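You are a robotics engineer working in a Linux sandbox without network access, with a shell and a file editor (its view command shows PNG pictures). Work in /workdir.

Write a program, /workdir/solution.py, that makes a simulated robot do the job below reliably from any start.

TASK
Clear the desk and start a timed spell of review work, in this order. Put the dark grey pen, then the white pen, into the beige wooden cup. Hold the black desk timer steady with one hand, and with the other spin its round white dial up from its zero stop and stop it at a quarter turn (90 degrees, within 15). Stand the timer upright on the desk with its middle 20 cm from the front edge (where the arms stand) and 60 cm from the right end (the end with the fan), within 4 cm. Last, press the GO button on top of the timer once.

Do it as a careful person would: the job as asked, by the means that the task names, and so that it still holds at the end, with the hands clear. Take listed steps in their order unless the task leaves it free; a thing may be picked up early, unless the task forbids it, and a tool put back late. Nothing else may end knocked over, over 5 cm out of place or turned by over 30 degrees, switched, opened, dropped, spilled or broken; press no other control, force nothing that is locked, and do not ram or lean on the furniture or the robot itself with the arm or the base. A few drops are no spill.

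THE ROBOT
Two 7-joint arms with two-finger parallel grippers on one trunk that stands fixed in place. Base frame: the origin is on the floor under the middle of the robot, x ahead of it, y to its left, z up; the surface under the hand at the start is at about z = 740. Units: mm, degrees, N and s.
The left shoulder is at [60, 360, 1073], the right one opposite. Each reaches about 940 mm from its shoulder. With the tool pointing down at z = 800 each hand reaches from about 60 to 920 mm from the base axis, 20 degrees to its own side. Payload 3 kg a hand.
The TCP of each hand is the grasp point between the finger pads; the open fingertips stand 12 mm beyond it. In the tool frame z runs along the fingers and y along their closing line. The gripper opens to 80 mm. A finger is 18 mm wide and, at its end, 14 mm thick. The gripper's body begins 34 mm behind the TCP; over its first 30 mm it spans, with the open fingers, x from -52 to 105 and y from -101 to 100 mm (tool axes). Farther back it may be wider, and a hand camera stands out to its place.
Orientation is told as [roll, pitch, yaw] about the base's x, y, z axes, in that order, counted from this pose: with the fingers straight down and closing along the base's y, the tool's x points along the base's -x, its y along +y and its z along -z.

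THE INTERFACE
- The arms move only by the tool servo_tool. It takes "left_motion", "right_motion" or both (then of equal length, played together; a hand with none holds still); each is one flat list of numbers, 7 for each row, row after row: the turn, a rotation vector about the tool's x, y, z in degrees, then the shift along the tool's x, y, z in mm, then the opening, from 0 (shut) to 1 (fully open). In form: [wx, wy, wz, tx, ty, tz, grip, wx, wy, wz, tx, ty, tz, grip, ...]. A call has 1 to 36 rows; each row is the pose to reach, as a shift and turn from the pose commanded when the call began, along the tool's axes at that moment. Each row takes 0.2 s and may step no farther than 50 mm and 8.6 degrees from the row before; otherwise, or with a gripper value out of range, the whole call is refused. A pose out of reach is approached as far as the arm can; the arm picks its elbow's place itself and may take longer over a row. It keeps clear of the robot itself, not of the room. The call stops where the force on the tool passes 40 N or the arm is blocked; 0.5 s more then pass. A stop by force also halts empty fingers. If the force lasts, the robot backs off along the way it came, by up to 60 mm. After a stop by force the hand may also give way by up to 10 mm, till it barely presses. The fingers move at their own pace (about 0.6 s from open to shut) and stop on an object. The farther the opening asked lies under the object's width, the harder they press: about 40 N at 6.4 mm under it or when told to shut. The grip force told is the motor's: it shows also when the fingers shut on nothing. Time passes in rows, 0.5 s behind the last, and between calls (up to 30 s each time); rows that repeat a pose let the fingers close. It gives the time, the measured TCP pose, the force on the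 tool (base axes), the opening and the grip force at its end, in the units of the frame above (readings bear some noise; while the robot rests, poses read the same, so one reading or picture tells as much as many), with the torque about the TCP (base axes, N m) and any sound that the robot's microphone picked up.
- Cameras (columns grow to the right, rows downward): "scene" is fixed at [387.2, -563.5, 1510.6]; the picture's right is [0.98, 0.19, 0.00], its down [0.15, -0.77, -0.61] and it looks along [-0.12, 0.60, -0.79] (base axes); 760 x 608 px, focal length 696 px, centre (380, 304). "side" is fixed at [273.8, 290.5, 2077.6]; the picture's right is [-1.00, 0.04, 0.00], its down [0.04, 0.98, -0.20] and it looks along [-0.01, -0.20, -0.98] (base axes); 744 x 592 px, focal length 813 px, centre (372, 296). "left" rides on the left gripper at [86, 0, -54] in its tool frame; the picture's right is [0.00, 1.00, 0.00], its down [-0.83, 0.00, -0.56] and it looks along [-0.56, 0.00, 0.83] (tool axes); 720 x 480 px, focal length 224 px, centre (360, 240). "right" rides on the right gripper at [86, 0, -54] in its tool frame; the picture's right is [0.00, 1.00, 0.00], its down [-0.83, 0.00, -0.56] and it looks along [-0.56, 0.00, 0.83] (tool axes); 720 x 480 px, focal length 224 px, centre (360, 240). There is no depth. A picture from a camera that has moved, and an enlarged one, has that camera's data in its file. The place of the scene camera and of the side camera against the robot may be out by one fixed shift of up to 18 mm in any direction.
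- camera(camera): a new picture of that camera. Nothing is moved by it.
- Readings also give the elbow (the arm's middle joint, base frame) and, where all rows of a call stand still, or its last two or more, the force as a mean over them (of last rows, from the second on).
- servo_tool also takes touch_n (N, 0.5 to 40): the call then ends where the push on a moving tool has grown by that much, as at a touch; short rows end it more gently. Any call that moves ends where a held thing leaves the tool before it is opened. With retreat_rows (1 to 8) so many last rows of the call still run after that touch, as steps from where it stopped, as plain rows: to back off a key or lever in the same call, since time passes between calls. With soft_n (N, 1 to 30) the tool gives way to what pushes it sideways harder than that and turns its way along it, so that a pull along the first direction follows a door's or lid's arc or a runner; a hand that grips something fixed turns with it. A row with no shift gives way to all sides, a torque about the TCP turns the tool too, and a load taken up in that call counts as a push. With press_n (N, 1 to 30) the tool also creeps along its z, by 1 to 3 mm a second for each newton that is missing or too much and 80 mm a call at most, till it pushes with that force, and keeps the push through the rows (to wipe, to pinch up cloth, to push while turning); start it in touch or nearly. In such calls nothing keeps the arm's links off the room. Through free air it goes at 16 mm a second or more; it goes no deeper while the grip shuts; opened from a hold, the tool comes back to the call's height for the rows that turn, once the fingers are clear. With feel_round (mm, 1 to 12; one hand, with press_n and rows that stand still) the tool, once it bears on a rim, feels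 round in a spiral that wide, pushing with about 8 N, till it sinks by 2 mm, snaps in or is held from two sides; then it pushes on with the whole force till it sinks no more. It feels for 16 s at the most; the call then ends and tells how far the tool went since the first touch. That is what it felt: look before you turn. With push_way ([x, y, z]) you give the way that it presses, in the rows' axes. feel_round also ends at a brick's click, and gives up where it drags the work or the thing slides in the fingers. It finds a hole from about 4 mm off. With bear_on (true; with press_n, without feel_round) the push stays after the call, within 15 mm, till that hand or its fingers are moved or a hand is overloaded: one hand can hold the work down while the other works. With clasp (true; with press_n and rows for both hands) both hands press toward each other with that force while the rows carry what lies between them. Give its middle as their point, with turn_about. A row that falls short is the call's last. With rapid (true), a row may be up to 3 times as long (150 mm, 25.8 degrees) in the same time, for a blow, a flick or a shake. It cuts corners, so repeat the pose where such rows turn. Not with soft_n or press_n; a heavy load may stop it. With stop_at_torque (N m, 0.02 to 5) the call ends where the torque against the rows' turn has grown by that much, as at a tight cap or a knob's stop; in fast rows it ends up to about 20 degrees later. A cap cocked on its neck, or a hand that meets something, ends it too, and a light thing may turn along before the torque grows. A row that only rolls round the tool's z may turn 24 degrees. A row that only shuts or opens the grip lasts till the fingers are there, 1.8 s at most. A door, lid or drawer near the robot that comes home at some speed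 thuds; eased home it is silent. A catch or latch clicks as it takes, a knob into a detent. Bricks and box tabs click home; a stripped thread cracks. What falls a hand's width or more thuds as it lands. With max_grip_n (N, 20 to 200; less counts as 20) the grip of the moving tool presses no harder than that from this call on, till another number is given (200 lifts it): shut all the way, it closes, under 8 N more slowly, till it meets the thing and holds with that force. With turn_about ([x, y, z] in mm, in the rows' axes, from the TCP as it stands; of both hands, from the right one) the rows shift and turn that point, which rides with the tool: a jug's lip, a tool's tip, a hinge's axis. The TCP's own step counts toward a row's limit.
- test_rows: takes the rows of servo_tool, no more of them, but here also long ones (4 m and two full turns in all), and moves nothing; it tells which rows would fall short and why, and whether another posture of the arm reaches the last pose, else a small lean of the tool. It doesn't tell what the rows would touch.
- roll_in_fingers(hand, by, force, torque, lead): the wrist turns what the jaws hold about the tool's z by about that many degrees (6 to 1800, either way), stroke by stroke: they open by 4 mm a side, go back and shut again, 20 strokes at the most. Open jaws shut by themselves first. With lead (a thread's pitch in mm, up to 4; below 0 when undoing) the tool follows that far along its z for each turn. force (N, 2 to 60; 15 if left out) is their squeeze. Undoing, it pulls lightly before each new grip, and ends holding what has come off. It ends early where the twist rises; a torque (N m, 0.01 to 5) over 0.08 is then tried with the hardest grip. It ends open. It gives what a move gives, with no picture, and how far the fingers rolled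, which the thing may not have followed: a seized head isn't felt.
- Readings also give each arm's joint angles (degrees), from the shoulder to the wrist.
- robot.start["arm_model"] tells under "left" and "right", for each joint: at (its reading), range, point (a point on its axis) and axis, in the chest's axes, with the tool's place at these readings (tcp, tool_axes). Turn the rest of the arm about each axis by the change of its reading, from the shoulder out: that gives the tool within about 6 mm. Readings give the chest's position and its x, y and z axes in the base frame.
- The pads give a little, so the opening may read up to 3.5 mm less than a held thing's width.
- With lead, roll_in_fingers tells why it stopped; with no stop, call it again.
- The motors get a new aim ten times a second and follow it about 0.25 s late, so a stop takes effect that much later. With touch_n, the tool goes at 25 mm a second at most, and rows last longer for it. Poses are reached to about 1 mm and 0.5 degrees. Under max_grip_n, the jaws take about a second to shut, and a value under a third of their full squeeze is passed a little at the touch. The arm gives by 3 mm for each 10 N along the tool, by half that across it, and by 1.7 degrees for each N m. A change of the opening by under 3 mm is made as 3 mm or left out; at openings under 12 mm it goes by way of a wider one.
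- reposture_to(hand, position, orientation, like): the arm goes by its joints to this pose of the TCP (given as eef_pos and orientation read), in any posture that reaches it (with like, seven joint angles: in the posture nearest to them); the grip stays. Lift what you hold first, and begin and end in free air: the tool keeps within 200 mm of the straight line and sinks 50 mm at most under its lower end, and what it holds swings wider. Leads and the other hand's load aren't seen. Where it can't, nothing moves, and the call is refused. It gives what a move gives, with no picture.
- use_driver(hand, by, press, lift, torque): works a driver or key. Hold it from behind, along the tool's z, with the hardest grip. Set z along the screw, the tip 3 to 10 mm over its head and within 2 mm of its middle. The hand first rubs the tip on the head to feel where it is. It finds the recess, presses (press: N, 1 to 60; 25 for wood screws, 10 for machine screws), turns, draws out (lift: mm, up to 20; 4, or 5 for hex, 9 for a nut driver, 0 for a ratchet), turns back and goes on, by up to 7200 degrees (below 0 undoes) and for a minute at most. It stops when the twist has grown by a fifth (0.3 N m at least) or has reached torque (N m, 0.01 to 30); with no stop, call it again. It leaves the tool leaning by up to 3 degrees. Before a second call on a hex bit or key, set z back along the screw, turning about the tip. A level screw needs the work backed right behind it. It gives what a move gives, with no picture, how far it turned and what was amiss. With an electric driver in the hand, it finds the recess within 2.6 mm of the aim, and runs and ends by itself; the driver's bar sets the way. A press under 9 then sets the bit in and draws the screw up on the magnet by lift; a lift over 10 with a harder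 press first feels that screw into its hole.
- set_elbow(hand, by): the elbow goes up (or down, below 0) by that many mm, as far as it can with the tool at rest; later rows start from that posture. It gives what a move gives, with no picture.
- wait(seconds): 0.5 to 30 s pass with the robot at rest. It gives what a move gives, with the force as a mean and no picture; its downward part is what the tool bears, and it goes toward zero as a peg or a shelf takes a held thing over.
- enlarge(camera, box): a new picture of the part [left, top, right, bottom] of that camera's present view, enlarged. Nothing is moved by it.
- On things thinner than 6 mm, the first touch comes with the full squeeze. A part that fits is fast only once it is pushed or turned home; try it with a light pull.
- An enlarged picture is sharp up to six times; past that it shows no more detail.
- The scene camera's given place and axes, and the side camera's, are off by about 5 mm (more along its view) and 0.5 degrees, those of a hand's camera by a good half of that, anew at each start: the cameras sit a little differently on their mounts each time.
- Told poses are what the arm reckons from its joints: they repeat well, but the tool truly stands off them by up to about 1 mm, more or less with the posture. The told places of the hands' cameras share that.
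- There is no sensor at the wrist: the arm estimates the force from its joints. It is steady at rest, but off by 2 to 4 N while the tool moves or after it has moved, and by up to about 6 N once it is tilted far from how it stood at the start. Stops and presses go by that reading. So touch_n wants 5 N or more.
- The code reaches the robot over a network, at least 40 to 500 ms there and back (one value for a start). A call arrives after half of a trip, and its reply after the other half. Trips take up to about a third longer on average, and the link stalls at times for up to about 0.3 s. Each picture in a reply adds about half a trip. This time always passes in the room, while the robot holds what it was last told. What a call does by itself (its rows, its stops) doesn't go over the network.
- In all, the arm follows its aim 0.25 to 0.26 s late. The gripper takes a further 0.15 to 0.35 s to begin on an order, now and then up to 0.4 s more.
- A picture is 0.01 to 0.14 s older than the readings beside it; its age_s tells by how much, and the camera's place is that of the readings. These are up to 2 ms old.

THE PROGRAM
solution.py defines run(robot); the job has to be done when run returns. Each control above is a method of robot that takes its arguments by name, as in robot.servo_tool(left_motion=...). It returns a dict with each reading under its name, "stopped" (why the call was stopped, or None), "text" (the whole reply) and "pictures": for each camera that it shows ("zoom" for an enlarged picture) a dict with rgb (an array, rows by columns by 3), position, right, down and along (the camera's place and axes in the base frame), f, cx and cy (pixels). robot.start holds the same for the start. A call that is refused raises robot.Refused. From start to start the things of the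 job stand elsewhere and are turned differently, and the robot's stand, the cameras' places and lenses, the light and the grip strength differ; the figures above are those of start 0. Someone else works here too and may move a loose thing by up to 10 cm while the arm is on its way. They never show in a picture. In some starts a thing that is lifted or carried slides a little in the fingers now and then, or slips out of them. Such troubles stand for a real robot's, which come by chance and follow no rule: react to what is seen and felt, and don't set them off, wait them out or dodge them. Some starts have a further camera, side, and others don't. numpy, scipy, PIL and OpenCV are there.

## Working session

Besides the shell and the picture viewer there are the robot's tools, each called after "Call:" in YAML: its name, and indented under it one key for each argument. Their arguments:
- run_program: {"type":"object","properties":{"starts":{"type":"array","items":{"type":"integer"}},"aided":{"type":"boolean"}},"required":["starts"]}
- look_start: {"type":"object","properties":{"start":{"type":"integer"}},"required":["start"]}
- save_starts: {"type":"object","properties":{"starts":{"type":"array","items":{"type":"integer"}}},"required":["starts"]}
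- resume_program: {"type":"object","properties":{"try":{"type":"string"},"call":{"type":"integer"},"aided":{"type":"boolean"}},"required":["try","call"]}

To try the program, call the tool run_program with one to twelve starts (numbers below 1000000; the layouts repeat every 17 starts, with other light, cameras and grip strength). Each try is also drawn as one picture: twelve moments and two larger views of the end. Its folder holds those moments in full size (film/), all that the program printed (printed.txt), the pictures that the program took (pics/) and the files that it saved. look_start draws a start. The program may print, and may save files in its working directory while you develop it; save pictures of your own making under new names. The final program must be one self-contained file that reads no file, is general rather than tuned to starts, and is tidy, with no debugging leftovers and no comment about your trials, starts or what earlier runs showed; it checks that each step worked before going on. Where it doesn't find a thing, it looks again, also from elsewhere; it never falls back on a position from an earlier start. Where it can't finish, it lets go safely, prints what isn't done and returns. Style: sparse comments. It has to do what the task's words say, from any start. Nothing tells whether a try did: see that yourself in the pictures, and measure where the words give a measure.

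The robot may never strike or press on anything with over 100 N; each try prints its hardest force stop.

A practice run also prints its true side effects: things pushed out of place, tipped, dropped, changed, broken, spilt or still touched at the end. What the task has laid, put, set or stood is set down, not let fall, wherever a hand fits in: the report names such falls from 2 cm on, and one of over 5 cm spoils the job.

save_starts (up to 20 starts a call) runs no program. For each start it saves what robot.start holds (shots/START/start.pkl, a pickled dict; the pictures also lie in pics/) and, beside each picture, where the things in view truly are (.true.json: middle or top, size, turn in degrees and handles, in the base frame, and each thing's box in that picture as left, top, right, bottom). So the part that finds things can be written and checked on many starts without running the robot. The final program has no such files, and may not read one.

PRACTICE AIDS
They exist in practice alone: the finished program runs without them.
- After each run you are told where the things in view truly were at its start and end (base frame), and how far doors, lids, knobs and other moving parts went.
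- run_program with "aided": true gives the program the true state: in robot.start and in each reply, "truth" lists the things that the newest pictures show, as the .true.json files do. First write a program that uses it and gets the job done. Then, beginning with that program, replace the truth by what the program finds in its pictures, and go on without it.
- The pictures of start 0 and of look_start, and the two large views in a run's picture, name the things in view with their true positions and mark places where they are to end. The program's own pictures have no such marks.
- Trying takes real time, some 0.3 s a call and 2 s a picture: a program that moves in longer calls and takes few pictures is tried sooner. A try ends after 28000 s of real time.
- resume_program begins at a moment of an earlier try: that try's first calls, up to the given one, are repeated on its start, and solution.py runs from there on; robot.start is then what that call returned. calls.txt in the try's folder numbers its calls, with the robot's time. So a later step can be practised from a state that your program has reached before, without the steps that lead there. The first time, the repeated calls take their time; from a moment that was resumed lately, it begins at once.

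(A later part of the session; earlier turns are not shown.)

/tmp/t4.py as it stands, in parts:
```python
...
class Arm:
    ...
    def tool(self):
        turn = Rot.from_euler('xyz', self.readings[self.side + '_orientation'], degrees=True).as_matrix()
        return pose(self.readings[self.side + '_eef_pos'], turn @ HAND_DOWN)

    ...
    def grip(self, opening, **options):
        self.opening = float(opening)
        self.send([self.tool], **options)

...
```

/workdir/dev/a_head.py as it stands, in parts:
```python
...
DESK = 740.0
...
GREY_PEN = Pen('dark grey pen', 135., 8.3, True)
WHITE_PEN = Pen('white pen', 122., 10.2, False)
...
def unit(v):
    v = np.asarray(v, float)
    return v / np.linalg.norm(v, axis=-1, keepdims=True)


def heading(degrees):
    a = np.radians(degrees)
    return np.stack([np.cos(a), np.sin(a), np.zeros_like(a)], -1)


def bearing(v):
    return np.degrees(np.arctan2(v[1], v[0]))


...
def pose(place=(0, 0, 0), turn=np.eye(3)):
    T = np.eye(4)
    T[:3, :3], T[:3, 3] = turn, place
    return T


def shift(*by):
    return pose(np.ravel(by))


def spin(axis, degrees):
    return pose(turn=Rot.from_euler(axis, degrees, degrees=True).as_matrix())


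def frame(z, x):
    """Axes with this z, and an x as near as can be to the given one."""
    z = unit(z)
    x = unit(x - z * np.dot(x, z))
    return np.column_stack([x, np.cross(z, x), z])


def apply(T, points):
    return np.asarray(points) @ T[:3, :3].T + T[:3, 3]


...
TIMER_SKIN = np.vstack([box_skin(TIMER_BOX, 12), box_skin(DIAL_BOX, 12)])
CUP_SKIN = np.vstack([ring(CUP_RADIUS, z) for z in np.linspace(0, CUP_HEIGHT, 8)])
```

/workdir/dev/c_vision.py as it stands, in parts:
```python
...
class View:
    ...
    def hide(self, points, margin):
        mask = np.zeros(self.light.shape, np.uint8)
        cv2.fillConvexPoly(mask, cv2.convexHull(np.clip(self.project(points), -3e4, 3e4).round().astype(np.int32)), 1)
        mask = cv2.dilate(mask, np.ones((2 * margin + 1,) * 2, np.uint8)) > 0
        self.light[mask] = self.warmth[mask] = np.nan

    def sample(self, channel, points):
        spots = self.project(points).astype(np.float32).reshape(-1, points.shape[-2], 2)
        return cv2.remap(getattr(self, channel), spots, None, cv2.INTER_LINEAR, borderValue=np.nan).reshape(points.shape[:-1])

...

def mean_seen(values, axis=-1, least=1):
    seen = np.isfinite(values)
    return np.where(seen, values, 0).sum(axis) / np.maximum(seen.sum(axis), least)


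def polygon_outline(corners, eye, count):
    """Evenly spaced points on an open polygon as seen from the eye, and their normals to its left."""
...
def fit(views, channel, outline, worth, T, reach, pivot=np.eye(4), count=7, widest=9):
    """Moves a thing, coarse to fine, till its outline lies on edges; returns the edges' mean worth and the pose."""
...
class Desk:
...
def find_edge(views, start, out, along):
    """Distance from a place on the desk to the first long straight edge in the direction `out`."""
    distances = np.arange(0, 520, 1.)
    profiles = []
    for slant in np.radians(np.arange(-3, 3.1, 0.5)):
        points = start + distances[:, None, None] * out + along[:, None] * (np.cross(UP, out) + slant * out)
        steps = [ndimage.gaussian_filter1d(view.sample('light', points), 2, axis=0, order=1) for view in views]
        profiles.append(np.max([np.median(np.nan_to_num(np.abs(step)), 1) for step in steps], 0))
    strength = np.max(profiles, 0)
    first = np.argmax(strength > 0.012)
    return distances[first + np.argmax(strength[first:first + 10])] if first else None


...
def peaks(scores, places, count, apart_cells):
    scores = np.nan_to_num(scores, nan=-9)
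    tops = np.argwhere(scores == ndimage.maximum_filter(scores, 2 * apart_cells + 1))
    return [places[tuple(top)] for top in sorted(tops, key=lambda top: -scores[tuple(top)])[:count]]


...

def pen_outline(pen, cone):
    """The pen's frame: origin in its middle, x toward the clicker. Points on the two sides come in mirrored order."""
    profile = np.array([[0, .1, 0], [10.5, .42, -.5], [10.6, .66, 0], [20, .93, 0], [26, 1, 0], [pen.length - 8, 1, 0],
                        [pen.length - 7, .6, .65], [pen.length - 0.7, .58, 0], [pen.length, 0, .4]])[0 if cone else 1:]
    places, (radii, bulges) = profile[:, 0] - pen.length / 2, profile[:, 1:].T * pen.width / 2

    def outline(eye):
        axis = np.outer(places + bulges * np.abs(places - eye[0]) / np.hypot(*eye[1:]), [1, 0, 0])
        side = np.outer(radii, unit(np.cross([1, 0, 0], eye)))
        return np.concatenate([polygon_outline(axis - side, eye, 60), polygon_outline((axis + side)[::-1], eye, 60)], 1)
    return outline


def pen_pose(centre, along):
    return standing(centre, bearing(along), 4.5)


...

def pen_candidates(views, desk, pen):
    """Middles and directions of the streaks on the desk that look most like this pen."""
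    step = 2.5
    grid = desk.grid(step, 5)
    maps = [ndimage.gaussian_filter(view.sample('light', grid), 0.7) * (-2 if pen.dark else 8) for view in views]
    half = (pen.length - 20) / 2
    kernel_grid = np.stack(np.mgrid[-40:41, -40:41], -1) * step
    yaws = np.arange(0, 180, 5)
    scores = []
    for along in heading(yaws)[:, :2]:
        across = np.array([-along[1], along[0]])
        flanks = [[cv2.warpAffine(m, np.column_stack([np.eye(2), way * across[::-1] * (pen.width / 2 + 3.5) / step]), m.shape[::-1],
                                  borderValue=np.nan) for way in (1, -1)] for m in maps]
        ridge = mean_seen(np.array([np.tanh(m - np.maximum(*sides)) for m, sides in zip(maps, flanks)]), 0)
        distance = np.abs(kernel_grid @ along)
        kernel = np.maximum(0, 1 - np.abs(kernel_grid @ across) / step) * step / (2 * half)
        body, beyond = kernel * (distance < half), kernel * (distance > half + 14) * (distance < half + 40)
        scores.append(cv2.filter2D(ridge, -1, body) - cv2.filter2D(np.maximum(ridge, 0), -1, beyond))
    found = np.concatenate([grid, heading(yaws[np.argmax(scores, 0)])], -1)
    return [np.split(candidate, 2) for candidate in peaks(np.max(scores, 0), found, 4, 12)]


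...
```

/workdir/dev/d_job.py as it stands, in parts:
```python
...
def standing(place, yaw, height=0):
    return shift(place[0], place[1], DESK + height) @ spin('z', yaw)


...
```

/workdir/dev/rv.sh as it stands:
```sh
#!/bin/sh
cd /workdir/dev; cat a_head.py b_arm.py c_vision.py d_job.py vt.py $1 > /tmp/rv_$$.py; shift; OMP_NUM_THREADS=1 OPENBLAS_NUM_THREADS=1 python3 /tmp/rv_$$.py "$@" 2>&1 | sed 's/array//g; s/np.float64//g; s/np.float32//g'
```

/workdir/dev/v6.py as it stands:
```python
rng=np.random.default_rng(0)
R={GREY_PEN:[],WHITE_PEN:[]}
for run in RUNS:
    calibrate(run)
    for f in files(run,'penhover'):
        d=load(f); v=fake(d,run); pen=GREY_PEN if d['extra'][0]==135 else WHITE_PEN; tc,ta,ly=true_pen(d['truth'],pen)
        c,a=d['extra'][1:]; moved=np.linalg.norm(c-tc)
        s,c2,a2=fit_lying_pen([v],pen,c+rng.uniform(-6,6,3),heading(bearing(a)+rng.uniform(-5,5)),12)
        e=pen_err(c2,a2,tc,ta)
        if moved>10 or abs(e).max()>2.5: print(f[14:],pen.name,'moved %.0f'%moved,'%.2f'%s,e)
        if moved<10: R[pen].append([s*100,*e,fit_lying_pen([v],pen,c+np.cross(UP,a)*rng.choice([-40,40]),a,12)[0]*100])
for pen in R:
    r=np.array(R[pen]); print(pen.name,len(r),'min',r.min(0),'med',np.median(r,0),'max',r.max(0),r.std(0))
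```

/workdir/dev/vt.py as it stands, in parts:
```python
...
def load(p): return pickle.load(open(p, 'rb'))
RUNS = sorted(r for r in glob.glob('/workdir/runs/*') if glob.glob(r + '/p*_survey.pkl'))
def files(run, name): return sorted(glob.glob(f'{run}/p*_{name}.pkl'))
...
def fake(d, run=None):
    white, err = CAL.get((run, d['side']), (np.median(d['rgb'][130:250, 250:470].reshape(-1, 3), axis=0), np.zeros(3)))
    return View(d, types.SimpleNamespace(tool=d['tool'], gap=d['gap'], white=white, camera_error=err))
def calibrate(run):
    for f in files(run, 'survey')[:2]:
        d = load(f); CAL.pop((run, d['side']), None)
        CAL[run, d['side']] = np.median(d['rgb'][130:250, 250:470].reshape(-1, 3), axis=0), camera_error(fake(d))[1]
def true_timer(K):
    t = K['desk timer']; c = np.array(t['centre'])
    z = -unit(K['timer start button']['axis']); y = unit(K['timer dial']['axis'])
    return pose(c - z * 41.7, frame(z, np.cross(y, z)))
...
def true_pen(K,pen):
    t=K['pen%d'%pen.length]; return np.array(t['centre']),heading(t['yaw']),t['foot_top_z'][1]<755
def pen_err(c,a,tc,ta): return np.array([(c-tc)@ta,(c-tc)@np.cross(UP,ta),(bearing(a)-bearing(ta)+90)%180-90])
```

View /workdir/v/s.png

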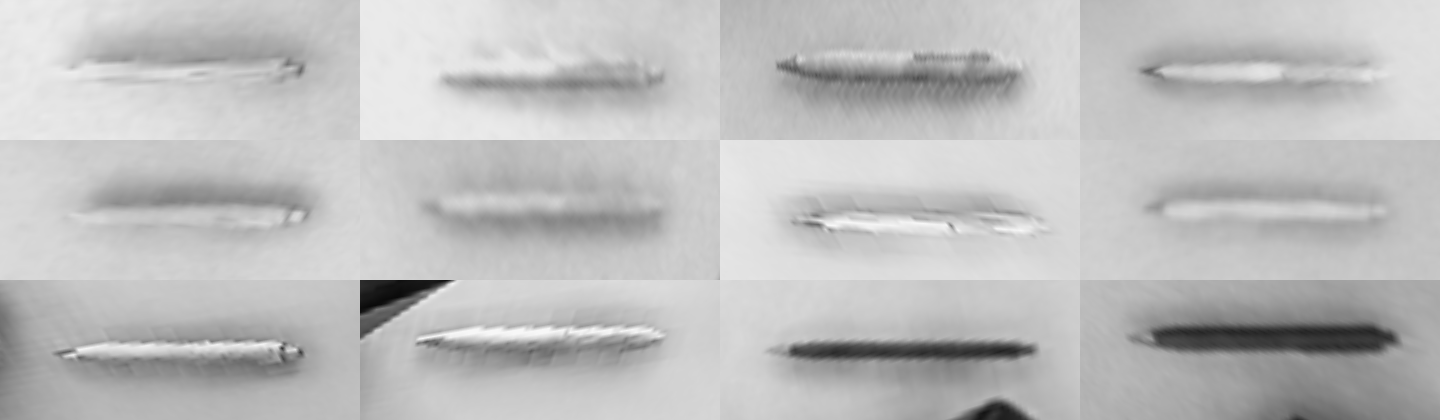

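```bash
cd /workdir; python3 - <<'E'
s=open('dev/c_vision.py').read()
i=s.index('def pen_candidates')
s=s[:i]+'''def streaks(views, desk):
    """Middles and directions of the pen-sized streaks that stand out most from a smooth desk."""
    step = 2.5
    grid = desk.grid(step, 5)
    cells = np.stack(np.mgrid[-42:43, -42:43], -1) * step
    yaws = np.arange(0, 180, 6)
    scores = np.zeros((len(yaws), *grid.shape[:2]), np.float32)
    for view in views:
        light = view.sample('light', grid)
        light[:3] = light[:, :3] = np.nan
        slopes = np.nan_to_num([ndimage.gaussian_filter(light, 1, order=order, truncate=2) for order in ((1, 0), (0, 1))])
        for score, along in zip(scores, heading(yaws)[:, :2]):
            across = np.float32([-along[1], along[0]])
            lengthwise, sideways = np.abs(cells @ along), np.abs(cells @ across)
            distance = np.hypot(np.maximum(lengthwise - 60, 0), sideways)
            thread, band, around = (kernel / kernel.sum() for kernel in (
                np.maximum(0, step - sideways) * (lengthwise < 52), (sideways < 9) & (lengthwise < 4), (distance > 20) & (distance < 42)))
            inside = cv2.filter2D(np.abs(cv2.filter2D(np.tensordot(across, slopes, 1), -1, thread)), -1, band)
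            np.maximum(score, inside / (cv2.filter2D(np.hypot(*slopes), -1, around) + 0.006), out=score)
    found = np.concatenate([scores.max(0)[..., None], grid, heading(yaws[scores.argmax(0)])], -1)
    return [(best[0], best[1:4], best[4:]) for best in peaks(scores.max(0), found, 6, 10)]
'''
open('dev/c_vision.py','w').write(s)
E
cat > dev/v5.py <<'E'
R={GREY_PEN:[],WHITE_PEN:[]};N=[]
for run in RUNS[int(sys.argv[1])::2]:
    calibrate(run); fs=files(run,'survey')
    for k in sorted({0,2,len(fs)-2}):
        if k>=len(fs): continue
        ds=[load(f) for f in fs[k:k+2]]; vs=[fake(d,run) for d in ds]; K=ds[1]['truth']
        g=np.array(K['desk front strip']['top'])+[70,-300,0]; desk=Desk(g[0]-200,g[1]-600)
        for v in vs:
            v.hide(apply(true_timer(K),TIMER_SKIN),4); v.hide(np.array([*K['wooden pen cup']['centre'][:2],DESK])+CUP_SKIN,4)
        t0=time.time(); F=streaks(vs,desk); t1=time.time(); used=set()
        for pen in R:
            tc,ta,ly=true_pen(K,pen)
            if ly:
                j=int(np.argmin([np.linalg.norm(f[1]-tc) for f in F])); used.add(j)
                e=pen_err(*F[j][1:],tc,ta); R[pen].append([F[j][0],j,*e])
                if abs(e).max()>12 or j>1: print(run[14:],k,pen.name,j,e,[(round(float(f[0]),2),f[1][:2]-[desk.front,desk.end]) for f in F[:3]])
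        f=[f for j,f in enumerate(F) if j not in used][0]; N.append([f[0]*10,*(f[1][:2]-[desk.front,desk.end])])
for pen in R:
    r=np.array(R[pen]); print(pen.name,len(r),'min',r.min(0),'med',np.median(r,0),'max',r.max(0),r.std(0))
print(np.array(sorted(N,reverse=True))[:8].round().tolist())
print(t1-t0)
E
sed -i "s/d=load(f); v=fake(d,run); pen=/d=load(f)\n        if d['extra'] is None: continue\n        v=fake(d,run); pen=/" dev/v6.py
sh dev/rv.sh v5.py 0 > /tmp/o5 2>&1 & sh dev/rv.sh v5.py 1; wait; cat /tmp/o5; sh dev/rv.sh v6.py
```

```text
008_start5 0 white pen 2 [  3.3 -11.5   1. ] [(13.35, ([252.5, 910. ])), (5.41, ([320. , 157.5])), (4.17, ([ 85. , 687.5]))]
008_start5 2 white pen 2 [  6.8 -11.2   1. ] [(13.3, ([250. , 557.5])), (5.59, ([317.5, 157.5])), (4.33, ([ 82.5, 685. ]))]
008_start5 10 dark grey pen 0 [14.7 -1.2  5. ] [(10.34, ([272.5, 552.5])), (5.3, ([317.5, 157.5])), (3.98, ([397.5,  30. ]))]
009_start6 0 white pen 1 [19.8  4.2 -2. ] [(10.17, ([115., 850.])), (7.38, ([ 62.5, 300. ])), (5.66, ([340., 135.]))]
009_start6 2 white pen 1 [19.8  4.2 -2. ] [(9.96, ([ 82.5, 897.5])), (7.85, ([ 62.5, 300. ])), (5.68, ([342.5, 135. ]))]
009_start8 2 dark grey pen 0 [18.4  0.8  2. ] [(11.9, ([245., 390.])), (4.67, ([102.5, 675. ])), (4.58, ([312.5, 140. ]))]
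010_start25 0 white pen 1 [12.6 -0.7 -4. ] [(11.12, ([185. , 987.5])), (5.73, ([107.5, 687.5])), (5.34, ([310. , 142.5]))]
010_start25 2 white pen 2 [ 5.2  0.6 -4. ] [(5.88, ([220., 195.])), (5.88, ([227.5, 145. ])), (5.64, ([107.5, 680. ]))]
013_start13 0 dark grey pen 0 [ 16.6 -11.    2. ] [(14.26, ([190., 970.])), (4.7, ([350., 140.])), (3.35, ([ 77.5, 637.5]))]
013_start13 0 white pen 2 [15.5  5.1  2. ] [(14.26, ([190., 970.])), (4.7, ([350., 140.])), (3.35, ([ 77.5, 637.5]))]
013_start23 0 white pen 1 [19.4  7.7 -2. ] [(10.74, ([112.5, 845. ])), (6.36, ([ 65. , 302.5])), (5.19, ([317.5, 147.5]))]
013_start23 2 white pen 0 [19.4  7.7 -2. ] [(6.22, ([ 65. , 302.5])), (5.09, ([315. , 147.5])), (5.01, ([177.5, 340. ]))]
dark grey pen 18 min [  8.9   0.   -8.2 -11.   -3. ] med [10.8  0.   0.6  1.5  0. ] max [14.3  0.  18.4  8.6  5. ] [1.4 0.  7.8 4.4 2.3]
white pen 21 min [  3.2   0.   -4.  -11.5  -4. ] med [5.6 1.  3.6 4.2 1. ] max [ 7.8  2.  19.8  8.4  3. ] [1.2 0.6 7.6 6.1 2.2]
[[160.0, 245.0, 282.0], [77.0, 208.0, 148.0], [59.0, 220.0, 195.0], [57.0, 342.0, 135.0], [57.0, 340.0, 135.0], [56.0, 318.0, 158.0], [56.0, 308.0, 140.0], [56.0, 342.0, 138.0]]
0.8294916152954102
007_start1 0 dark grey pen 0 [16.4  4.4  0. ] [(8.96, ([120., 935.])), (5.18, ([157.5, 530. ])), (4.86, ([342.5, 142.5]))]
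007_start1 2 dark grey pen 0 [-26.2  -0.4   0. ] [(6.67, ([ 82.5, 922.5])), (5.17, ([342.5, 142.5])), (4.03, ([155., 530.]))]
007_start1 2 white pen 2 [4.8 7.9 0. ] [(6.67, ([ 82.5, 922.5])), (5.17, ([342.5, 142.5])), (4.03, ([155., 530.]))]
007_start3 0 white pen 2 [-0.3  2.2  3. ] [(9.25, ([  72.5, 1087.5])), (4.53, ([342.5, 137.5])), (4.3, ([ 45., 495.]))]
008_start4 0 white pen 2 [11.9 -6.7  2. ] [(9.17, ([ 107.5, 1100. ])), (5.0, ([312.5, 145. ])), (4.13, ([ 87.5, 615. ]))]
009_start5 0 white pen 2 [  3.3 -11.5   1. ] [(13.35, ([252.5, 910. ])), (5.41, ([320. , 157.5])), (4.17, ([ 85. , 687.5]))]
009_start5 2 white pen 2 [ 1.4 -9.8  1. ] [(12.75, ([175. , 157.5])), (5.9, ([317.5, 157.5])), (4.25, ([ 87.5, 687.5]))]
009_start7 0 white pen 2 [12.7  5.4  4. ] [(11.48, ([140., 970.])), (5.77, ([355., 130.])), (3.72, ([ 97.5, 330. ]))]
009_start7 2 white pen 1 [13.2 -2.1  4. ] [(7.3, ([335., 135.])), (3.75, ([ 90., 330.])), (3.07, ([397.5, 300. ]))]
010_start10 0 white pen 2 [ 2.4  6.1 -2. ] [(7.99, ([ 112.5, 1147.5])), (4.36, ([337.5, 147.5])), (3.75, ([127.5, 377.5]))]
010_start10 2 white pen 2 [-0.9  4.9 -2. ] [(6.54, ([ 45., 360.])), (4.6, ([337.5, 147.5])), (3.46, ([130., 375.]))]
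010_start22 0 white pen 2 [0.4 4.3 1. ] [(13.15, ([255. , 907.5])), (4.93, ([342.5, 140. ])), (4.11, ([ 97.5, 677.5]))]
010_start22 2 white pen 2 [ 8.2 -5.8  1. ] [(16.31, ([195. , 142.5])), (5.0, ([342.5, 140. ])), (3.82, ([ 85., 680.]))]
013_start12 0 white pen 2 [2.7 5.4 2. ] [(9.98, ([ 122.5, 1060. ])), (4.77, ([345., 145.])), (4.46, ([ 40. , 567.5]))]
013_start16 0 white pen 2 [-9.   9.4  2. ] [(10.05, ([  47.5, 1077.5])), (6.46, ([317.5, 152.5])), (5.78, ([165., 345.]))]
dark grey pen 12 min [  6.7   0.  -26.2  -2.   -2. ] med [9.6 0.  4.5 0.7 0. ] max [13.3  0.  16.4  4.4  2. ] [ 1.9  0.  10.1  1.9  1.4]
white pen 23 min [  3.5   0.   -9.  -11.5  -2. ] med [ 4.2  2.   2.7 -1.3  1. ] max [ 6.1  2.  13.2  9.4  4. ] [0.7 0.7 5.5 6.7 1.7]
[[163.0, 195.0, 142.0], [128.0, 175.0, 158.0], [111.0, 200.0, 165.0], [100.0, 175.0, 158.0], [98.0, 228.0, 85.0], [81.0, 332.0, 138.0], [76.0, 278.0, 245.0], [73.0, 335.0, 135.0]]
0.8079557418823242
009_start6/p04_penhover.pkl dark grey pen moved 63 0.11 [-66.6   4.4  -6.3]
009_start6/p19_penhover.pkl white pen moved 0 1.00 [3.9 0.7 0.7]
009_start6/p20_penhover.pkl white pen moved 0 0.98 [4.2 0.5 0.3]
009_start8/p03_penhover.pkl dark grey pen moved 0 0.71 [ 2.7  0.3 -0. ]
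009_start8/p04_penhover.pkl dark grey pen moved 0 0.57 [ 2.8  0.3 -0.1]
009_start8/p09_penhover.pkl dark grey pen moved 0 0.47 [ 1.3  2.9 -0. ]
009_start8/p10_penhover.pkl dark grey pen moved 0 0.42 [11.5  3.1  0.3]
010_start22/p15_penhover.pkl white pen moved 0 0.98 [-1.9 -2.5  0. ]
010_start22/p16_penhover.pkl white pen moved 0 0.95 [-2.3 -2.7 -0.6]
010_start25/p15_penhover.pkl white pen moved 43 0.32 [ 19.  -30.4  -0.8]
010_start9/p04_penhover.pkl dark grey pen moved 0 0.52 [ 2.9 -2.5 -0.1]
013_start12/p15_penhover.pkl white pen moved 0 0.99 [1.3 3.  0.2]
013_start12/p16_penhover.pkl white pen moved 0 0.98 [1.6 3.1 0.3]
013_start13/p15_penhover.pkl white pen moved 0 0.96 [3.6 0.7 0.4]
013_start13/p16_penhover.pkl white pen moved 0 0.96 [4.1 0.9 0. ]
013_start14/p16_penhover.pkl white pen moved 0 0.85 [10.8 -0.  -0.4]
013_start15/p16_penhover.pkl white pen moved 83 0.38 [68.6 -3.1 -1.7]
013_start16/p03_penhover.pkl dark grey pen moved 0 0.51 [ 3.6  0.8 -0.4]
013_start16/p04_penhover.pkl dark grey pen moved 0 0.45 [ 4.3  0.2 -0.4]
013_start16/p16_penhover.pkl white pen moved 0 0.91 [ 9.8 -0.4  0.3]
013_start23/p16_penhover.pkl white pen moved 0 0.94 [ 9.2 -0.7 -0. ]
dark grey pen 43 min [32.8 -0.9 -2.5 -0.6  0.5] med [61.9  1.5  0.1 -0.   1.2] max [80.2 11.5  3.1  0.7 12.4] [10.5  1.8  1.3  0.4  2.7]
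white pen 35 min [82.7 -2.3 -2.7 -0.6  5. ] med [96.7  0.9 -0.4  0.  12.3] max [99.5 10.8  3.1  0.9 22.5] [3.9 3.  1.5 0.3 4.9]
```

```bash
cd /workdir; cat > dev/v6.py <<'E'
rng=np.random.default_rng(0)
D=[]
for run in RUNS:
    calibrate(run)
    for f in files(run,'penhover'):
        d=load(f)
        if d['extra'] is None: continue
        v=fake(d,run); pen=GREY_PEN if d['extra'][0]==135 else WHITE_PEN; tc,ta,ly=true_pen(d['truth'],pen)
        c,a=d['extra'][1:]
        if np.linalg.norm(c-tc)<10: D.append((f,v,pen,tc,ta,c+rng.uniform(-6,6,3),heading(bearing(a)+rng.uniform(-5,5))))
def variant(views,pen,centre,along,reach,gain,cone,widest):
    gain=gain[0] if pen.dark else gain[1]
    def worth(step):
        w=np.tanh(gain*step)
        if cone:
            w[:,:5]=np.abs(w[:,:5]); w[:,-5:]=np.abs(w[:,-5:])
        return w
    r=[fit(views,'light',pen_outline(pen,cone),worth,pen_pose(centre,way*along),[0,0,reach,reach,reach,0],count=13,widest=widest) for way in (1,-1)]
    s,T=max(r,key=lambda x:x[0]); return s,T[:3,3],T[:3,0],abs(r[0][0]-r[1][0])
for gain,cone,widest in [((-2.5,12),True,2.5),((-2.5,5),False,2.5),((-2.5,5),True,2.5),((-5,8),True,2)][int(sys.argv[1])::2]:
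    R={GREY_PEN:[],WHITE_PEN:[]}
    for f,v,pen,tc,ta,c,a in D:
        s,c2,a2,m=variant([v],pen,c,a,12,gain,cone,widest); R[pen].append([s*100,*pen_err(c2,a2,tc,ta),m*100,a2@ta])
    print(gain,cone,widest)
    for pen in R:
        r=np.array(R[pen]); print('  ',pen.name,len(r),'min',r.min(0)[:5],'med',np.median(r,0)[:5],'max',r.max(0)[:5],'flipped',(r[:,5]<0).sum())
E
sh dev/rv.sh v6.py 0 > /tmp/o5 2>&1 & sh dev/rv.sh v6.py 1; wait; cat /tmp/o5
```

```text
(-2.5, 5) False 2.5
   dark grey pen 43 min [32.8 -1.  -2.4 -0.7  0.5] med [62.1  1.4  0.1  0.   1.8] max [80.2 11.6  3.2  0.7 14.8] flipped 1
   white pen 35 min [62.2 -3.4 -2.8 -0.6  0.1] med [83.4  0.7 -0.3  0.1  2.3] max [93.3  4.4  3.1  0.8  7. ] flipped 0
(-5, 8) True 2
   dark grey pen 43 min [56.7 -0.9 -2.6 -0.6  1.1] med [87.   1.7  0.1  0.1  5.9] max [96.5  7.9  5.7  0.7 18.4] flipped 0
   white pen 35 min [77.4 -3.5 -2.8 -0.7  1. ] med [91.4  1.  -0.3 -0.   5.4] max [97.3  5.1  3.1  0.7 12. ] flipped 0
(-2.5, 12) True 2.5
   dark grey pen 43 min [32.9 -0.9 -2.6 -0.6  1.6] med [61.   1.6  0.1  0.   4.9] max [78.9  6.6  3.2  0.7 13.6] flipped 0
   white pen 35 min [83.5 -3.5 -2.8 -0.6  1. ] med [96.   1.  -0.4  0.   5. ] max [99.3  5.1  3.1  0.7 11.5] flipped 0
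(-2.5, 5) True 2.5
   dark grey pen 43 min [32.9 -0.9 -2.6 -0.6  1.6] med [61.   1.6  0.1  0.   4.9] max [78.9  6.6  3.2  0.7 13.6] flipped 0
   white pen 35 min [64.2 -3.4 -2.8 -0.7  1.3] med [81.   1.1 -0.3 -0.   5.5] max [91.8  4.9  3.1  0.6 10.3] flipped 0
```

```bash
cd /workdir; python3 - <<'E'
s=open('dev/c_vision.py').read()
i=s.index('def pen_outline'); j=s.index('def streaks')
s=s[:i]+'''def pen_outline(pen):
    """The pen's frame: origin in its middle, x toward the clicker. Points on the two sides come in mirrored order."""
    profile = np.array([[0, .1, 0], [10.5, .42, -.5], [10.6, .66, 0], [20, .93, 0], [26, 1, 0], [pen.length - 8, 1, 0],
                        [pen.length - 7, .6, .65], [pen.length - 0.7, .58, 0], [pen.length, 0, .4]])
    places, (radii, bulges) = profile[:, 0] - pen.length / 2, profile[:, 1:].T * pen.width / 2

    def outline(eye):
        axis = np.outer(places + bulges * np.abs(places - eye[0]) / np.hypot(*eye[1:]), [1, 0, 0])
        side = np.outer(radii, unit(np.cross([1, 0, 0], eye)))
        return np.concatenate([polygon_outline(axis - side, eye, 60), polygon_outline((axis + side)[::-1], eye, 60)], 1)
    return outline


def fit_lying_pen(view, pen, centre, along, reach):
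    """How well the pen's outline is seen, and its middle and direction."""
    def worth(step):
        worths = np.tanh((-3.5 if pen.dark else 7) * step)
        cone = np.r_[:5, -5:0]
        worths[:, cone] = np.abs(worths[:, cone])
        return worths
    score, T = max((fit([view], 'light', pen_outline(pen), worth, standing(centre, bearing(way * along), 4.5),
                        [0, 0, 9, reach, 14, 0], count=15, widest=2.5) for way in (1, -1)), key=lambda found: found[0])
    return score, T[:3, 3], T[:3, 0] * np.sign(T[:3, 0] @ along)


def fit_held_pen(view, pen, ends):
    """How well the outline of a pen between the fingers is seen, and its low and top end in the tool's frame."""
    def worth(step):
        worths = np.tanh(GAIN * np.abs(step))
        return np.sqrt(worths * worths[:, ::-1])
    found = []
    for way in (1, -1):
        T = view.tool @ pose(ends.mean(0), frame([0, 1, 0], way * (ends[0] - ends[1])))
        for reach, count in (([0, 2, 0, 0, 0, 2.5], 9), ([0, 0, 45, 24, 0, 0], 31), ([0, 1, 0, 0, 0, 1], 9), ([0, 0, 9, 6, 0, 0], 19)):
            pivot = shift(apply(np.linalg.inv(T), view.tool[:3, 3] + 4 * view.tool[:3, 2])[0], 0, 0)
            score, T = fit([view], 'whole', pen_outline(pen), worth, T, reach, pivot, count, widest=0.6)
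        found.append((score, apply(np.linalg.inv(view.tool) @ T, np.outer([way, -way], [pen.length / 2, 0, 0]))))
    return max(found, key=lambda found: found[0])


'''+s[j:]
open('dev/c_vision.py','w').write(s)
E
cat > dev/v8.py <<'E'
GAIN=float(sys.argv[1]); R=[]; ims=[]
for run in RUNS:
    calibrate(run); prev=None
    for f in files(run,'heldpen'):
        d=load(f)
        if d['extra'] is None: continue
        v=fake(d,run); pen=GREY_PEN if d['extra'][0]==135 else WHITE_PEN; was=d['extra'][1]
        tc=apply(np.linalg.inv(d['tool']),true_pen(d['truth'],pen)[0])
        t0=time.time(); s,e=fit_held_pen(v,pen,was); t1=time.time()
        ax=unit(e[0]-e[1]); err=e.mean(0)-tc; n=np.cross(ax,[0,1,0])
        row=[s*100,err@ax,err@n,err[1]]; R.append(row+[np.linalg.norm(e[0]-was[0])])
        if abs(err).max()>3.2 or np.linalg.norm(tc-was.mean(0))>4:
            print(f[14:],pen.length,np.array(row),'true move',tc-was.mean(0),'tip',e[0]-was[0])
R=np.array(R); print(len(R),'min',R.min(0),'med',np.median(R,0),'max',R.max(0),R.std(0),t1-t0)
E
sh dev/rv.sh v8.py 12 > /tmp/o5 2>&1 & sh dev/rv.sh v8.py 5; wait; tail -1 /tmp/o5; wc -l /tmp/o5
```

```text
008_start0/p05_heldpen.pkl 135.0 [59.9  6.3  2.4 -0.5] true move [0. 0. 0.] tip [ 1.4 -1.   9.4]
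008_start0/p10_heldpen.pkl 135.0 [61.3  6.2  2.6 -0.9] true move [-0.  0.  0.] tip [ 1.2 -1.4  9.6]
008_start0/p21_heldpen.pkl 122.0 [48.4  4.4  2.   1.7] true move [-0.1 -0.5  0.5] tip [1.5 1.2 8.5]
008_start5/p05_heldpen.pkl 135.0 [73.4 -5.2  3.9  0.1] true move [ 0. -0.  0.] tip [-9.8  0.5  5.2]
008_start5/p06_heldpen.pkl 135.0 [89.4 -5.4  3.8  0.3] true move [ 0.4 -0.   0.2] tip [-9.3  0.4  5. ]
008_start5/p15_heldpen.pkl 122.0 [53.1 -6.9 -0.1 -2.8] true move [-11.6   0.9  15.1] tip [-35.6  -1.5  30.5]
008_start5/p16_heldpen.pkl 122.0 [80.4 30.4  4.   0.5] true move [ 0.1  0.1 -0.4] tip [-4.9  1.3 34.6]
009_start5/p07_heldpen.pkl 135.0 [85.7 -3.7  3.6 -2.5] true move [1.3 1.1 1.5] tip [-7.5 -1.2  7.9]
009_start6/p10_heldpen.pkl 135.0 [93.1 -2.4 -4.1  0.8] true move [ 0.1 -0.5 -0. ] tip [  2.6   1.1 -10.6]
009_start6/p22_heldpen.pkl 122.0 [51.8  2.3  2.6 -0.2] true move [ 0.5 -0.3  0.1] tip [-2.3 -0.5  8.5]
009_start6/p23_heldpen.pkl 122.0 [79.8  5.7  2.5  1.9] true move [ 0.7 -0.7  2. ] tip [-0.6  1.1 13.8]
009_start7/p05_heldpen.pkl 135.0 [70.1  3.1  3.2  1.8] true move [0. 0. 0.] tip [-2.1  1.3  8.9]
009_start7/p08_heldpen.pkl 135.0 [93.3  3.   1.9  1.8] true move [0.  1.1 0. ] tip [-0.4  3.2  6.4]
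009_start7/p18_heldpen.pkl 122.0 [40.7  3.1  3.  -0.9] true move [-0.3 -1.1 -0.5] tip [-2.2 -2.3  8.1]
009_start7/p20_heldpen.pkl 122.0 [60.1  4.8  0.6 -1.3] true move [-0.5 -0.9 -0.1] tip [ 2.4 -2.   4.6]
009_start8/p05_heldpen.pkl 135.0 [57.9  6.7  1.9 -0.4] true move [0. 0. 0.] tip [ 2.6 -0.1  8.4]
010_start10/p07_heldpen.pkl 135.0 [72.2 -8.6 -2.7 -3.7] true move [-0.6 -0.2 -0.3] tip [ -5.1  -3.5 -10. ]
010_start10/p08_heldpen.pkl 135.0 [69.7 -9.3 -4.  -2.8] true move [-0.3 -0.8 -0.9] tip [ -4.1  -3.3 -14.3]
010_start10/p21_heldpen.pkl 122.0 [78.3  3.7  1.5  1.7] true move [-0.9 -0.7 -0.4] tip [-0.9  1.6  5.6]
010_start11/p11_heldpen.pkl 135.0 [93.4 -4.  -3.3 -0.8] true move [ 0.2  0.1 -0.5] tip [  0.8  -1.7 -10.8]
010_start11/p13_heldpen.pkl 135.0 [90.6  3.8 -0.7 -2. ] true move [0.8 0.1 1.4] tip [ 4.  -1.6  3.3]
010_start22/p05_heldpen.pkl 135.0 [73.2  9.2  5.3 -2.1] true move [ 0. -0.  0.] tip [-1.8 -1.5 18.3]
010_start22/p07_heldpen.pkl 135.0 [87.4 10.9  2.6 -2.1] true move [-0.8  0.1  0.2] tip [ 2.6 -1.3 14.6]
010_start22/p08_heldpen.pkl 135.0 [88.1 10.5  2.9 -2. ] true move [0.2 0.3 0.2] tip [ 3.1 -1.  14.6]
010_start9/p05_heldpen.pkl 135.0 [69.4  4.5  0.8  2.3] true move [0. 0. 0.] tip [2.4 2.8 4.7]
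010_start9/p07_heldpen.pkl 135.0 [81.  -3.6 -4.3  2.5] true move [-2.6 -0.9  5.7] tip [-4.8  1.2  2.6]
013_start12/p07_heldpen.pkl 135.0 [90.  -2.2 -0.5  3.3] true move [ 0.  -0.3 -0. ] tip [-1.4  2.8 -2.1]
013_start12/p08_heldpen.pkl 135.0 [91.8 -2.8 -1.1  3.7] true move [-0.1 -0.4 -0.2] tip [-1.1  2.8 -4.2]
013_start12/p17_heldpen.pkl 122.0 [77.5  5.   1.2 -2.5] true move [-0.  0.  0.] tip [ 2.4 -2.8  5.6]
013_start13/p08_heldpen.pkl 135.0 [80.4 -5.5 -4.7  2.6] true move [-0.6  0.2  1.3] tip [-1.1  2.6 -9.6]
013_start13/p20_heldpen.pkl 122.0 [77.4 -1.8 -3.9 -1.3] true move [1.  0.5 0.3] tip [  4.   -1.4 -10.1]
013_start14/p07_heldpen.pkl 135.0 [64.8 -7.  -5.  -0.6] true move [ 0.7 -1.1  0.1] tip [ -0.1  -2.2 -14.5]
013_start14/p08_heldpen.pkl 135.0 [62.2 -5.5 -4.4 -1.7] true move [0.6 0.  0.9] tip [  0.   -2.  -10.3]
013_start14/p25_heldpen.pkl 122.0 [60.5 17.3  2.4  1.5] true move [-0.3 -0.1  1.7] tip [-11.3   0.9  35.4]
013_start15/p05_heldpen.pkl 135.0 [66.   5.8  2.5 -0.4] true move [0. 0. 0.] tip [ 0.9 -1.6  9.1]
013_start16/p05_heldpen.pkl 135.0 [68.3  8.8  2.  -0.4] true move [0. 0. 0.] tip [ 3.9  0.6 10.2]
013_start16/p06_heldpen.pkl 135.0 [91.6  5.1  0.3 -0.5] true move [0.2 0.2 0.4] tip [3.9 0.2 4.2]
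013_start16/p07_heldpen.pkl 135.0 [75.9 10.7  2.7 -3.2] true move [ 1.   0.6 -1.1] tip [ 7.2 -2.4  9.3]
013_start16/p08_heldpen.pkl 135.0 [78.2  1.7  0.4 -3.6] true move [ 1.   0.7 -0.1] tip [ 2.5 -2.7  0.9]
013_start16/p17_heldpen.pkl 122.0 [64.4 -3.5 -2.8 -0.7] true move [ 0. -0.  0.] tip [ 0.2 -0.7 -8.1]
013_start16/p23_heldpen.pkl 122.0 [63.4 -5.1 -2.8  1.2] true move [ 0. -0.  0.] tip [-3.   2.6 -8.2]
013_start16/p25_heldpen.pkl 122.0 [65.9  3.5  2.2 -2.8] true move [0.7 1.  0.5] tip [ 1.4 -1.   8.5]
013_start23/p07_heldpen.pkl 135.0 [87.5 -3.5 -4.9  0.5] true move [ 0.4 -0.1  1.6] tip [ 1.9  0.8 -9.3]
013_start23/p08_heldpen.pkl 135.0 [84.4 -3.6 -6.   0.7] true move [-0.5 -0.1  1.6] tip [  1.8   1.1 -11.5]
147 min [36.5 -9.3 -6.  -3.7  0.5] med [75.4  0.8  0.3 -0.3  4.8] max [95.  30.4  5.3  3.7 46.9] [12.9  4.3  2.   1.7  6. ] 0.052588701248168945
147 min [59.9 -6.7 -4.6 -3.8  0.7] med [91.4  0.4  0.2 -0.2  4.5] max [99.  19.2  5.2  3.7 49.1] [6.9 3.5 1.9 1.7 6.5] 0.05779457092285156
46 /tmp/o5
```

```bash
cd /workdir; python3 - <<'E'
s=open('dev/c_vision.py').read()
i=s.index('def fit_lying_pen'); j=s.index('def streaks')
s=s[:i]+'''def fit_lying_pen(view, pen, T, reach):
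    def worth(step):
        worths = np.tanh((-3.5 if pen.dark else 7) * step)
        cone = np.r_[:5, -5:0]
        worths[:, cone] = np.abs(worths[:, cone])
        return worths
    return max((fit([view], 'light', pen_outline(pen), worth, standing(T[:3, 3], bearing(T[:3, 0]) + turn, 4.8),
                    [0, 0, 9, reach, 14, 0], count=15, widest=2.5) for turn in (0, 180)), key=first)


def fit_held_pen(view, pen, grip):
    """Tool pose in the frame of a held pen, which turns about the pads more readily than it slides."""
    def worth(step):
        worths = np.tanh(GAIN * np.abs(step))
        return np.sqrt(worths * worths[:, ::-1])

    def refit(T, reach, count):
        pads = apply(np.linalg.inv(T) @ view.tool, [0, 0, 4])
        return fit([view], 'whole', pen_outline(pen), worth, T, reach, shift(pads[0], 0, 0), count, widest=0.6)

    T = view.tool @ np.linalg.inv(grip)
    for reach, count in (([0, 0, 2, 0, 2, 0], 9), ([0, 50, 0, 0, 0, 0], 101), ([0, 0, 1.5, 0, 1, 0], 9)):
        T = refit(T, reach, count)[1]
    found = []
    for slide in range(-30, 31, 3):
        score, slid = refit(T @ shift(slide, 0, 0), [0, 40, 0, 0, 0, 0], 121)
        found.append((score - PEN * (slide != 0) - 0.002 * abs(slide), np.linalg.inv(slid) @ view.tool, slide, score))
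    return max(found, key=first), found


'''+s[j:]
s=s.replace("def mean_seen(","def first(items):\n    return items[0]\n\n\ndef mean_seen(").replace("    first = np.argmax(strength > 0.012)\n    return distances[first + np.argmax(strength[first:first + 10])] if first else None","    rise = np.argmax(strength > 0.012)\n    return distances[rise + np.argmax(strength[rise:rise + 10])] if rise else None")
open('dev/c_vision.py','w').write(s)
E
cat > dev/v8.py <<'E'
GAIN=float(sys.argv[1]); PEN=0.04; R=[]; S=[]; ims=[]; rng=np.random.default_rng(1)
for run in RUNS:
    calibrate(run); grip=None
    for f in sorted(glob.glob(run+'/p*.pkl')):
        if 'penhover' in f: grip=None
        if 'heldpen' not in f: continue
        d=load(f)
        if d['extra'] is None: continue
        v=fake(d,run); pen=GREY_PEN if d['extra'][0]==135 else WHITE_PEN; was=d['extra'][1]
        c,a,ly=true_pen(d['truth'],pen); tc=apply(np.linalg.inv(d['tool']),c)
        if grip is None:
            s,T=fit_lying_pen(v,pen,standing(c,bearing(a)),8); grip=np.linalg.inv(T)@v.tool; c0=tc; e0=pen_err(T[:3,3],T[:3,0],c,a)
            if s<.5 or abs(e0[0])>4: print(f[14:],'LYING',round(float(s),2),e0)
        t0=time.time(); (s,g,sl,_),F=fit_held_pen(v,pen,grip); t1=time.time()
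        way=np.sign(-grip[0,3]); tip=lambda g:apply(np.linalg.inv(g),[way*pen.length/2,0,0])
        err=np.linalg.inv(g)[:3,3]-np.linalg.inv(grip)[:3,3]-(tc-c0)
        row=[s*100,*err,sl,(max(x[3] for x in F)-F[10][3])*100,np.linalg.norm(tip(g)-tip(grip))]; R.append(row)
        if abs(err).max()>3 or np.linalg.norm(tc-c0)>4 or row[-1]>6:
            print(f[14:],pen.length,np.array(row),'true',tc-c0,'tip',tip(g)-tip(grip))
        g2=fit_held_pen(v,pen,spin('y',rng.uniform(-20,20)).T@shift(-grip[0,3],0,0)@grip if 0 else shift(rng.choice([-15,-9,9,15]),0,0)@grip)[0][1]; S.append(np.linalg.norm(tip(g2)-tip(g)))
R=np.array(R); print(len(R),'min',R.min(0),'med',np.median(R,0),'max',R.max(0),R.std(0),t1-t0,'slides',np.percentile(S,[50,75,90]))
E
sh dev/rv.sh v8.py 6 > /tmp/o5 2>&1 & sh dev/rv.sh v8.py 12; wait; tail -1 /tmp/o5; wc -l /tmp/o5
```

```text
008_start4/p05_heldpen.pkl LYING 0.41 [ 0.8 -1.1 -0.1]
008_start5/p05_heldpen.pkl LYING 0.4 [7.3 6.4 0.8]
008_start5/p06_heldpen.pkl 135.0 [ 28.3  -6.3   2.  -38.    0.    7.  127.1] true [ 0.4 -0.   0.2] tip [ -22.8    1.8 -125. ]
008_start5/p15_heldpen.pkl 122.0 [75.9  3.2 -0.6 -1.9 -3.   7.1 43.6] true [-11.6   0.9  15.1] tip [-27.7   0.8  33.7]
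008_start5/p16_heldpen.pkl 122.0 [84.   5.   2.3  0.7 -6.  12.  43.9] true [-11.5   0.2  14.7] tip [-25.4   2.6  35.8]
008_start5/p17_heldpen.pkl 122.0 [85.2  3.1  1.   1.5 -6.  10.2 48. ] true [-11.1   0.9  15. ] tip [-29.1   1.7  38.1]
009_start5/p07_heldpen.pkl 135.0 [89.6 -0.6 -2.6 -3.5  0.   5.   6.3] true [1.6 0.1 1.6] tip [ 2.9 -1.8 -5.3]
009_start5/p08_heldpen.pkl 135.0 [89.5 -0.5 -2.1 -3.6  0.   4.3  5.7] true [ 1.4 -0.3  1.9] tip [ 2.6 -1.7 -4.8]
009_start6/p21_heldpen.pkl LYING 0.97 [ 5.   0.8 -0.4]
009_start6/p22_heldpen.pkl 122.0 [66.4 -3.3  0.4  4.   0.   2.8 13.2] true [ 0.5 -0.3  0.1] tip [-7.4 -0.  11. ]
009_start6/p23_heldpen.pkl 122.0 [92.2 -2.   2.6  0.   0.   0.   6.5] true [ 0.7 -0.7  2. ] tip [-3.4  1.6  5.4]
009_start7/p19_heldpen.pkl 122.0 [74.1  1.   0.6 -2.   0.   3.   7.1] true [ 0.1 -1.  -0.2] tip [ 3.3 -0.1 -6.3]
009_start8/p11_heldpen.pkl LYING 0.44 [-7.6  8.6 -0.1]
009_start8/p12_heldpen.pkl 135.0 [63.3  1.9  5.9 -4.   0.   2.5 14.6] true [-0.1 -1.1  0.2] tip [  5.6   7.  -11.5]
009_start8/p13_heldpen.pkl 135.0 [ 60.1 -39.4   7.   44.1 -30.   11.4 135.5] true [-1.1 -1.1  1.3] tip [-110.3    8.8   78.3]
009_start8/p14_heldpen.pkl 135.0 [32.2  3.8 -1.2 -6.6  0.   0.8 18.8] true [-1.3 -0.8  0.9] tip [  7.8   0.1 -17.1]
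009_start8/p27_heldpen.pkl 122.0 [82.1  0.4  0.1 -0.3  0.   2.8  7.8] true [-1.8 -0.7  2.5] tip [-4.  -1.9  6.4]
009_start8/p28_heldpen.pkl 122.0 [83.7  0.2  0.6 -0.9  0.   0.   6.7] true [-1.4 -1.   2.7] tip [-3.4 -1.8  5.5]
010_start10/p07_heldpen.pkl 135.0 [86.   0.9 -3.2 -0.3  0.   2.   4.1] true [-0.6 -0.2 -0.3] tip [ 0.9 -3.7 -1.6]
010_start10/p19_heldpen.pkl 122.0 [90.4 -0.2  2.7 -0.5  0.   0.   9.4] true [-1.7 -1.2  3.3] tip [-5.1  1.1  7.9]
010_start10/p20_heldpen.pkl 122.0 [89.5 -0.2  2.8 -0.5  0.   0.   9.5] true [-1.7 -1.2  3.3] tip [-5.1  1.2  7.9]
010_start10/p21_heldpen.pkl 122.0 [90.3  0.6  2.9  0.1  0.   0.  10. ] true [-2.5 -1.8  2.9] tip [-5.4  0.7  8.3]
010_start10/p22_heldpen.pkl 122.0 [86.8  0.   3.2  0.1  0.   0.  10. ] true [-2.  -1.8  2.9] tip [-5.4  1.5  8.3]
010_start22/p05_heldpen.pkl LYING 0.36 [ 1.4  3.9 -0.1]
010_start22/p05_heldpen.pkl 135.0 [69.1 -1.5  0.2  2.4  0.   4.   8. ] true [0. 0. 0.] tip [-4.2  0.2  6.8]
010_start22/p06_heldpen.pkl 135.0 [35.6 -7.3  2.2  9.5  0.   0.8 32.2] true [-0.   0.1 -0.5] tip [-20.    4.   24.9]
010_start22/p07_heldpen.pkl 135.0 [50.6  2.6 -4.8 -3.8  0.   0.9 13.4] true [-0.8  0.1  0.2] tip [ 4.7 -8.2 -9.6]
010_start22/p08_heldpen.pkl 135.0 [54.1 -0.7 -5.   0.5  0.   2.3  6.8] true [0.2 0.3 0.2] tip [-1.3 -6.3  2. ]
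010_start25/p05_heldpen.pkl 135.0 [85.  -1.7 -0.   2.7  0.   2.6  8.7] true [0. 0. 0.] tip [-4.7 -0.   7.4]
010_start25/p07_heldpen.pkl 135.0 [90.5  0.5 -3.  -0.4  0.   0.   5.2] true [-0.9 -1.1  1. ] tip [-0.9 -4.8  1.6]
010_start25/p08_heldpen.pkl 135.0 [93.1  0.2 -3.3  1.3  0.   0.5  4.6] true [-0.7  0.4 -0.3] tip [-1.6 -3.3  2.7]
010_start9/p07_heldpen.pkl 135.0 [90.1 -6.1 -0.   4.9  0.   0.  35.6] true [-2.6 -0.9  5.7] tip [-22.6  -2.   27.5]
010_start9/p08_heldpen.pkl 135.0 [87.7 -1.7  0.3 -4.5 -3.   6.8  9.4] true [-2.6 -0.9  5.7] tip [-7.2 -1.5  5.9]
010_start9/p09_heldpen.pkl 135.0 [85.3 -1.5  0.1 -4.9 -3.   5.1  9.4] true [-2.8 -0.6  6.1] tip [-7.2 -1.3  5.9]
010_start9/p10_heldpen.pkl 135.0 [91.1 -0.5 -1.4 -0.1  0.   0.  16.6] true [-3.   0.   5.2] tip [-9.2 -2.4 13.6]
013_start12/p07_heldpen.pkl 135.0 [92.8 -0.6  4.2  1.   0.   1.1  5.2] true [ 0.  -0.3 -0. ] tip [-1.6  4.1  2.7]
013_start12/p08_heldpen.pkl 135.0 [91.1 -0.5  4.4  1.1  0.   0.4  5.1] true [-0.1 -0.4 -0.2] tip [-1.3  4.4  2.2]
013_start13/p05_heldpen.pkl LYING 0.36 [-8.8 -8.   0.3]
013_start13/p06_heldpen.pkl 135.0 [ 32.2  28.2  -0.5 -41.7 -30.   10.9 108.5] true [ 0.5  0.4 -0.1] tip [  31.6   -2.5 -103.8]
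013_start13/p07_heldpen.pkl 135.0 [ 36.5  24.7   0.2 -50.2 -30.   13.6 122.1] true [-0.2  0.1  1.4] tip [  22.2   -2.1 -120.1]
013_start14/p20_heldpen.pkl 122.0 [76.3  1.2  1.8 -3.4  0.   2.2  3.5] true [-0.7 -0.2  2.4] tip [ 1.6  1.3 -2.9]
013_start14/p23_heldpen.pkl 122.0 [82.8  0.9 -0.4 -3.5  0.   2.2  1.2] true [-1.1 -0.4  3.8] tip [-0.5 -0.6  0.9]
013_start14/p24_heldpen.pkl 122.0 [80.8  1.4  2.1 -3.3  0.   0.8  2.3] true [-1.4 -0.   3.3] tip [-0.   2.3 -0. ]
013_start14/p25_heldpen.pkl 122.0 [77.4  1.   1.5 -4.1  0.   0.3  1.5] true [-1.  -0.2  4.1] tip [-0.   1.5 -0. ]
013_start16/p08_heldpen.pkl 135.0 [90.7 -1.4 -3.3  0.8  0.   0.2  3.5] true [ 1.   0.7 -0.1] tip [-1.  -2.9  1.7]
013_start16/p18_heldpen.pkl 122.0 [58.   0.5  0.2 -2.1  0.   0.2  8.2] true [ 0.8 -0.3 -0.4] tip [ 3.8  0.3 -7.3]
013_start16/p23_heldpen.pkl LYING 0.79 [ 9.7  1.  -0.7]
013_start16/p25_heldpen.pkl 122.0 [76.3 -0.7 -3.8 -0.5  0.   2.7  3.8] true [0.7 1.  0.5] tip [ 0.1 -3.8  0. ]
013_start16/p26_heldpen.pkl 122.0 [77.2 -1.  -3.5 -1.1  0.   3.2  3.4] true [1.  1.3 1.2] tip [ 0.1 -3.4  0. ]
147 min [ 28.3 -39.4  -5.  -50.2 -30.    0.    0. ] med [88.1 -0.   0.  -0.   0.   0.   1.7] max [ 97.7  28.2   7.   44.1   0.   13.6 135.5] [14.1  4.7  1.6  7.4  4.3  2.5 20.9] 0.03450274467468262 slides [ 7.2 17.4 28.5]
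147 min [ 18.7  -6.9  -5.   -5.3 -30.    0.    0. ] med [76.7  0.   0.1 -0.   0.   0.   2.2] max [94.1  5.4  5.9 27.   0.  14.7 77.4] [17.2  1.3  1.5  2.8  2.6  2.2  8.9] 0.033507585525512695 slides [ 6.5 15.  22.8]
55 /tmp/o5
```

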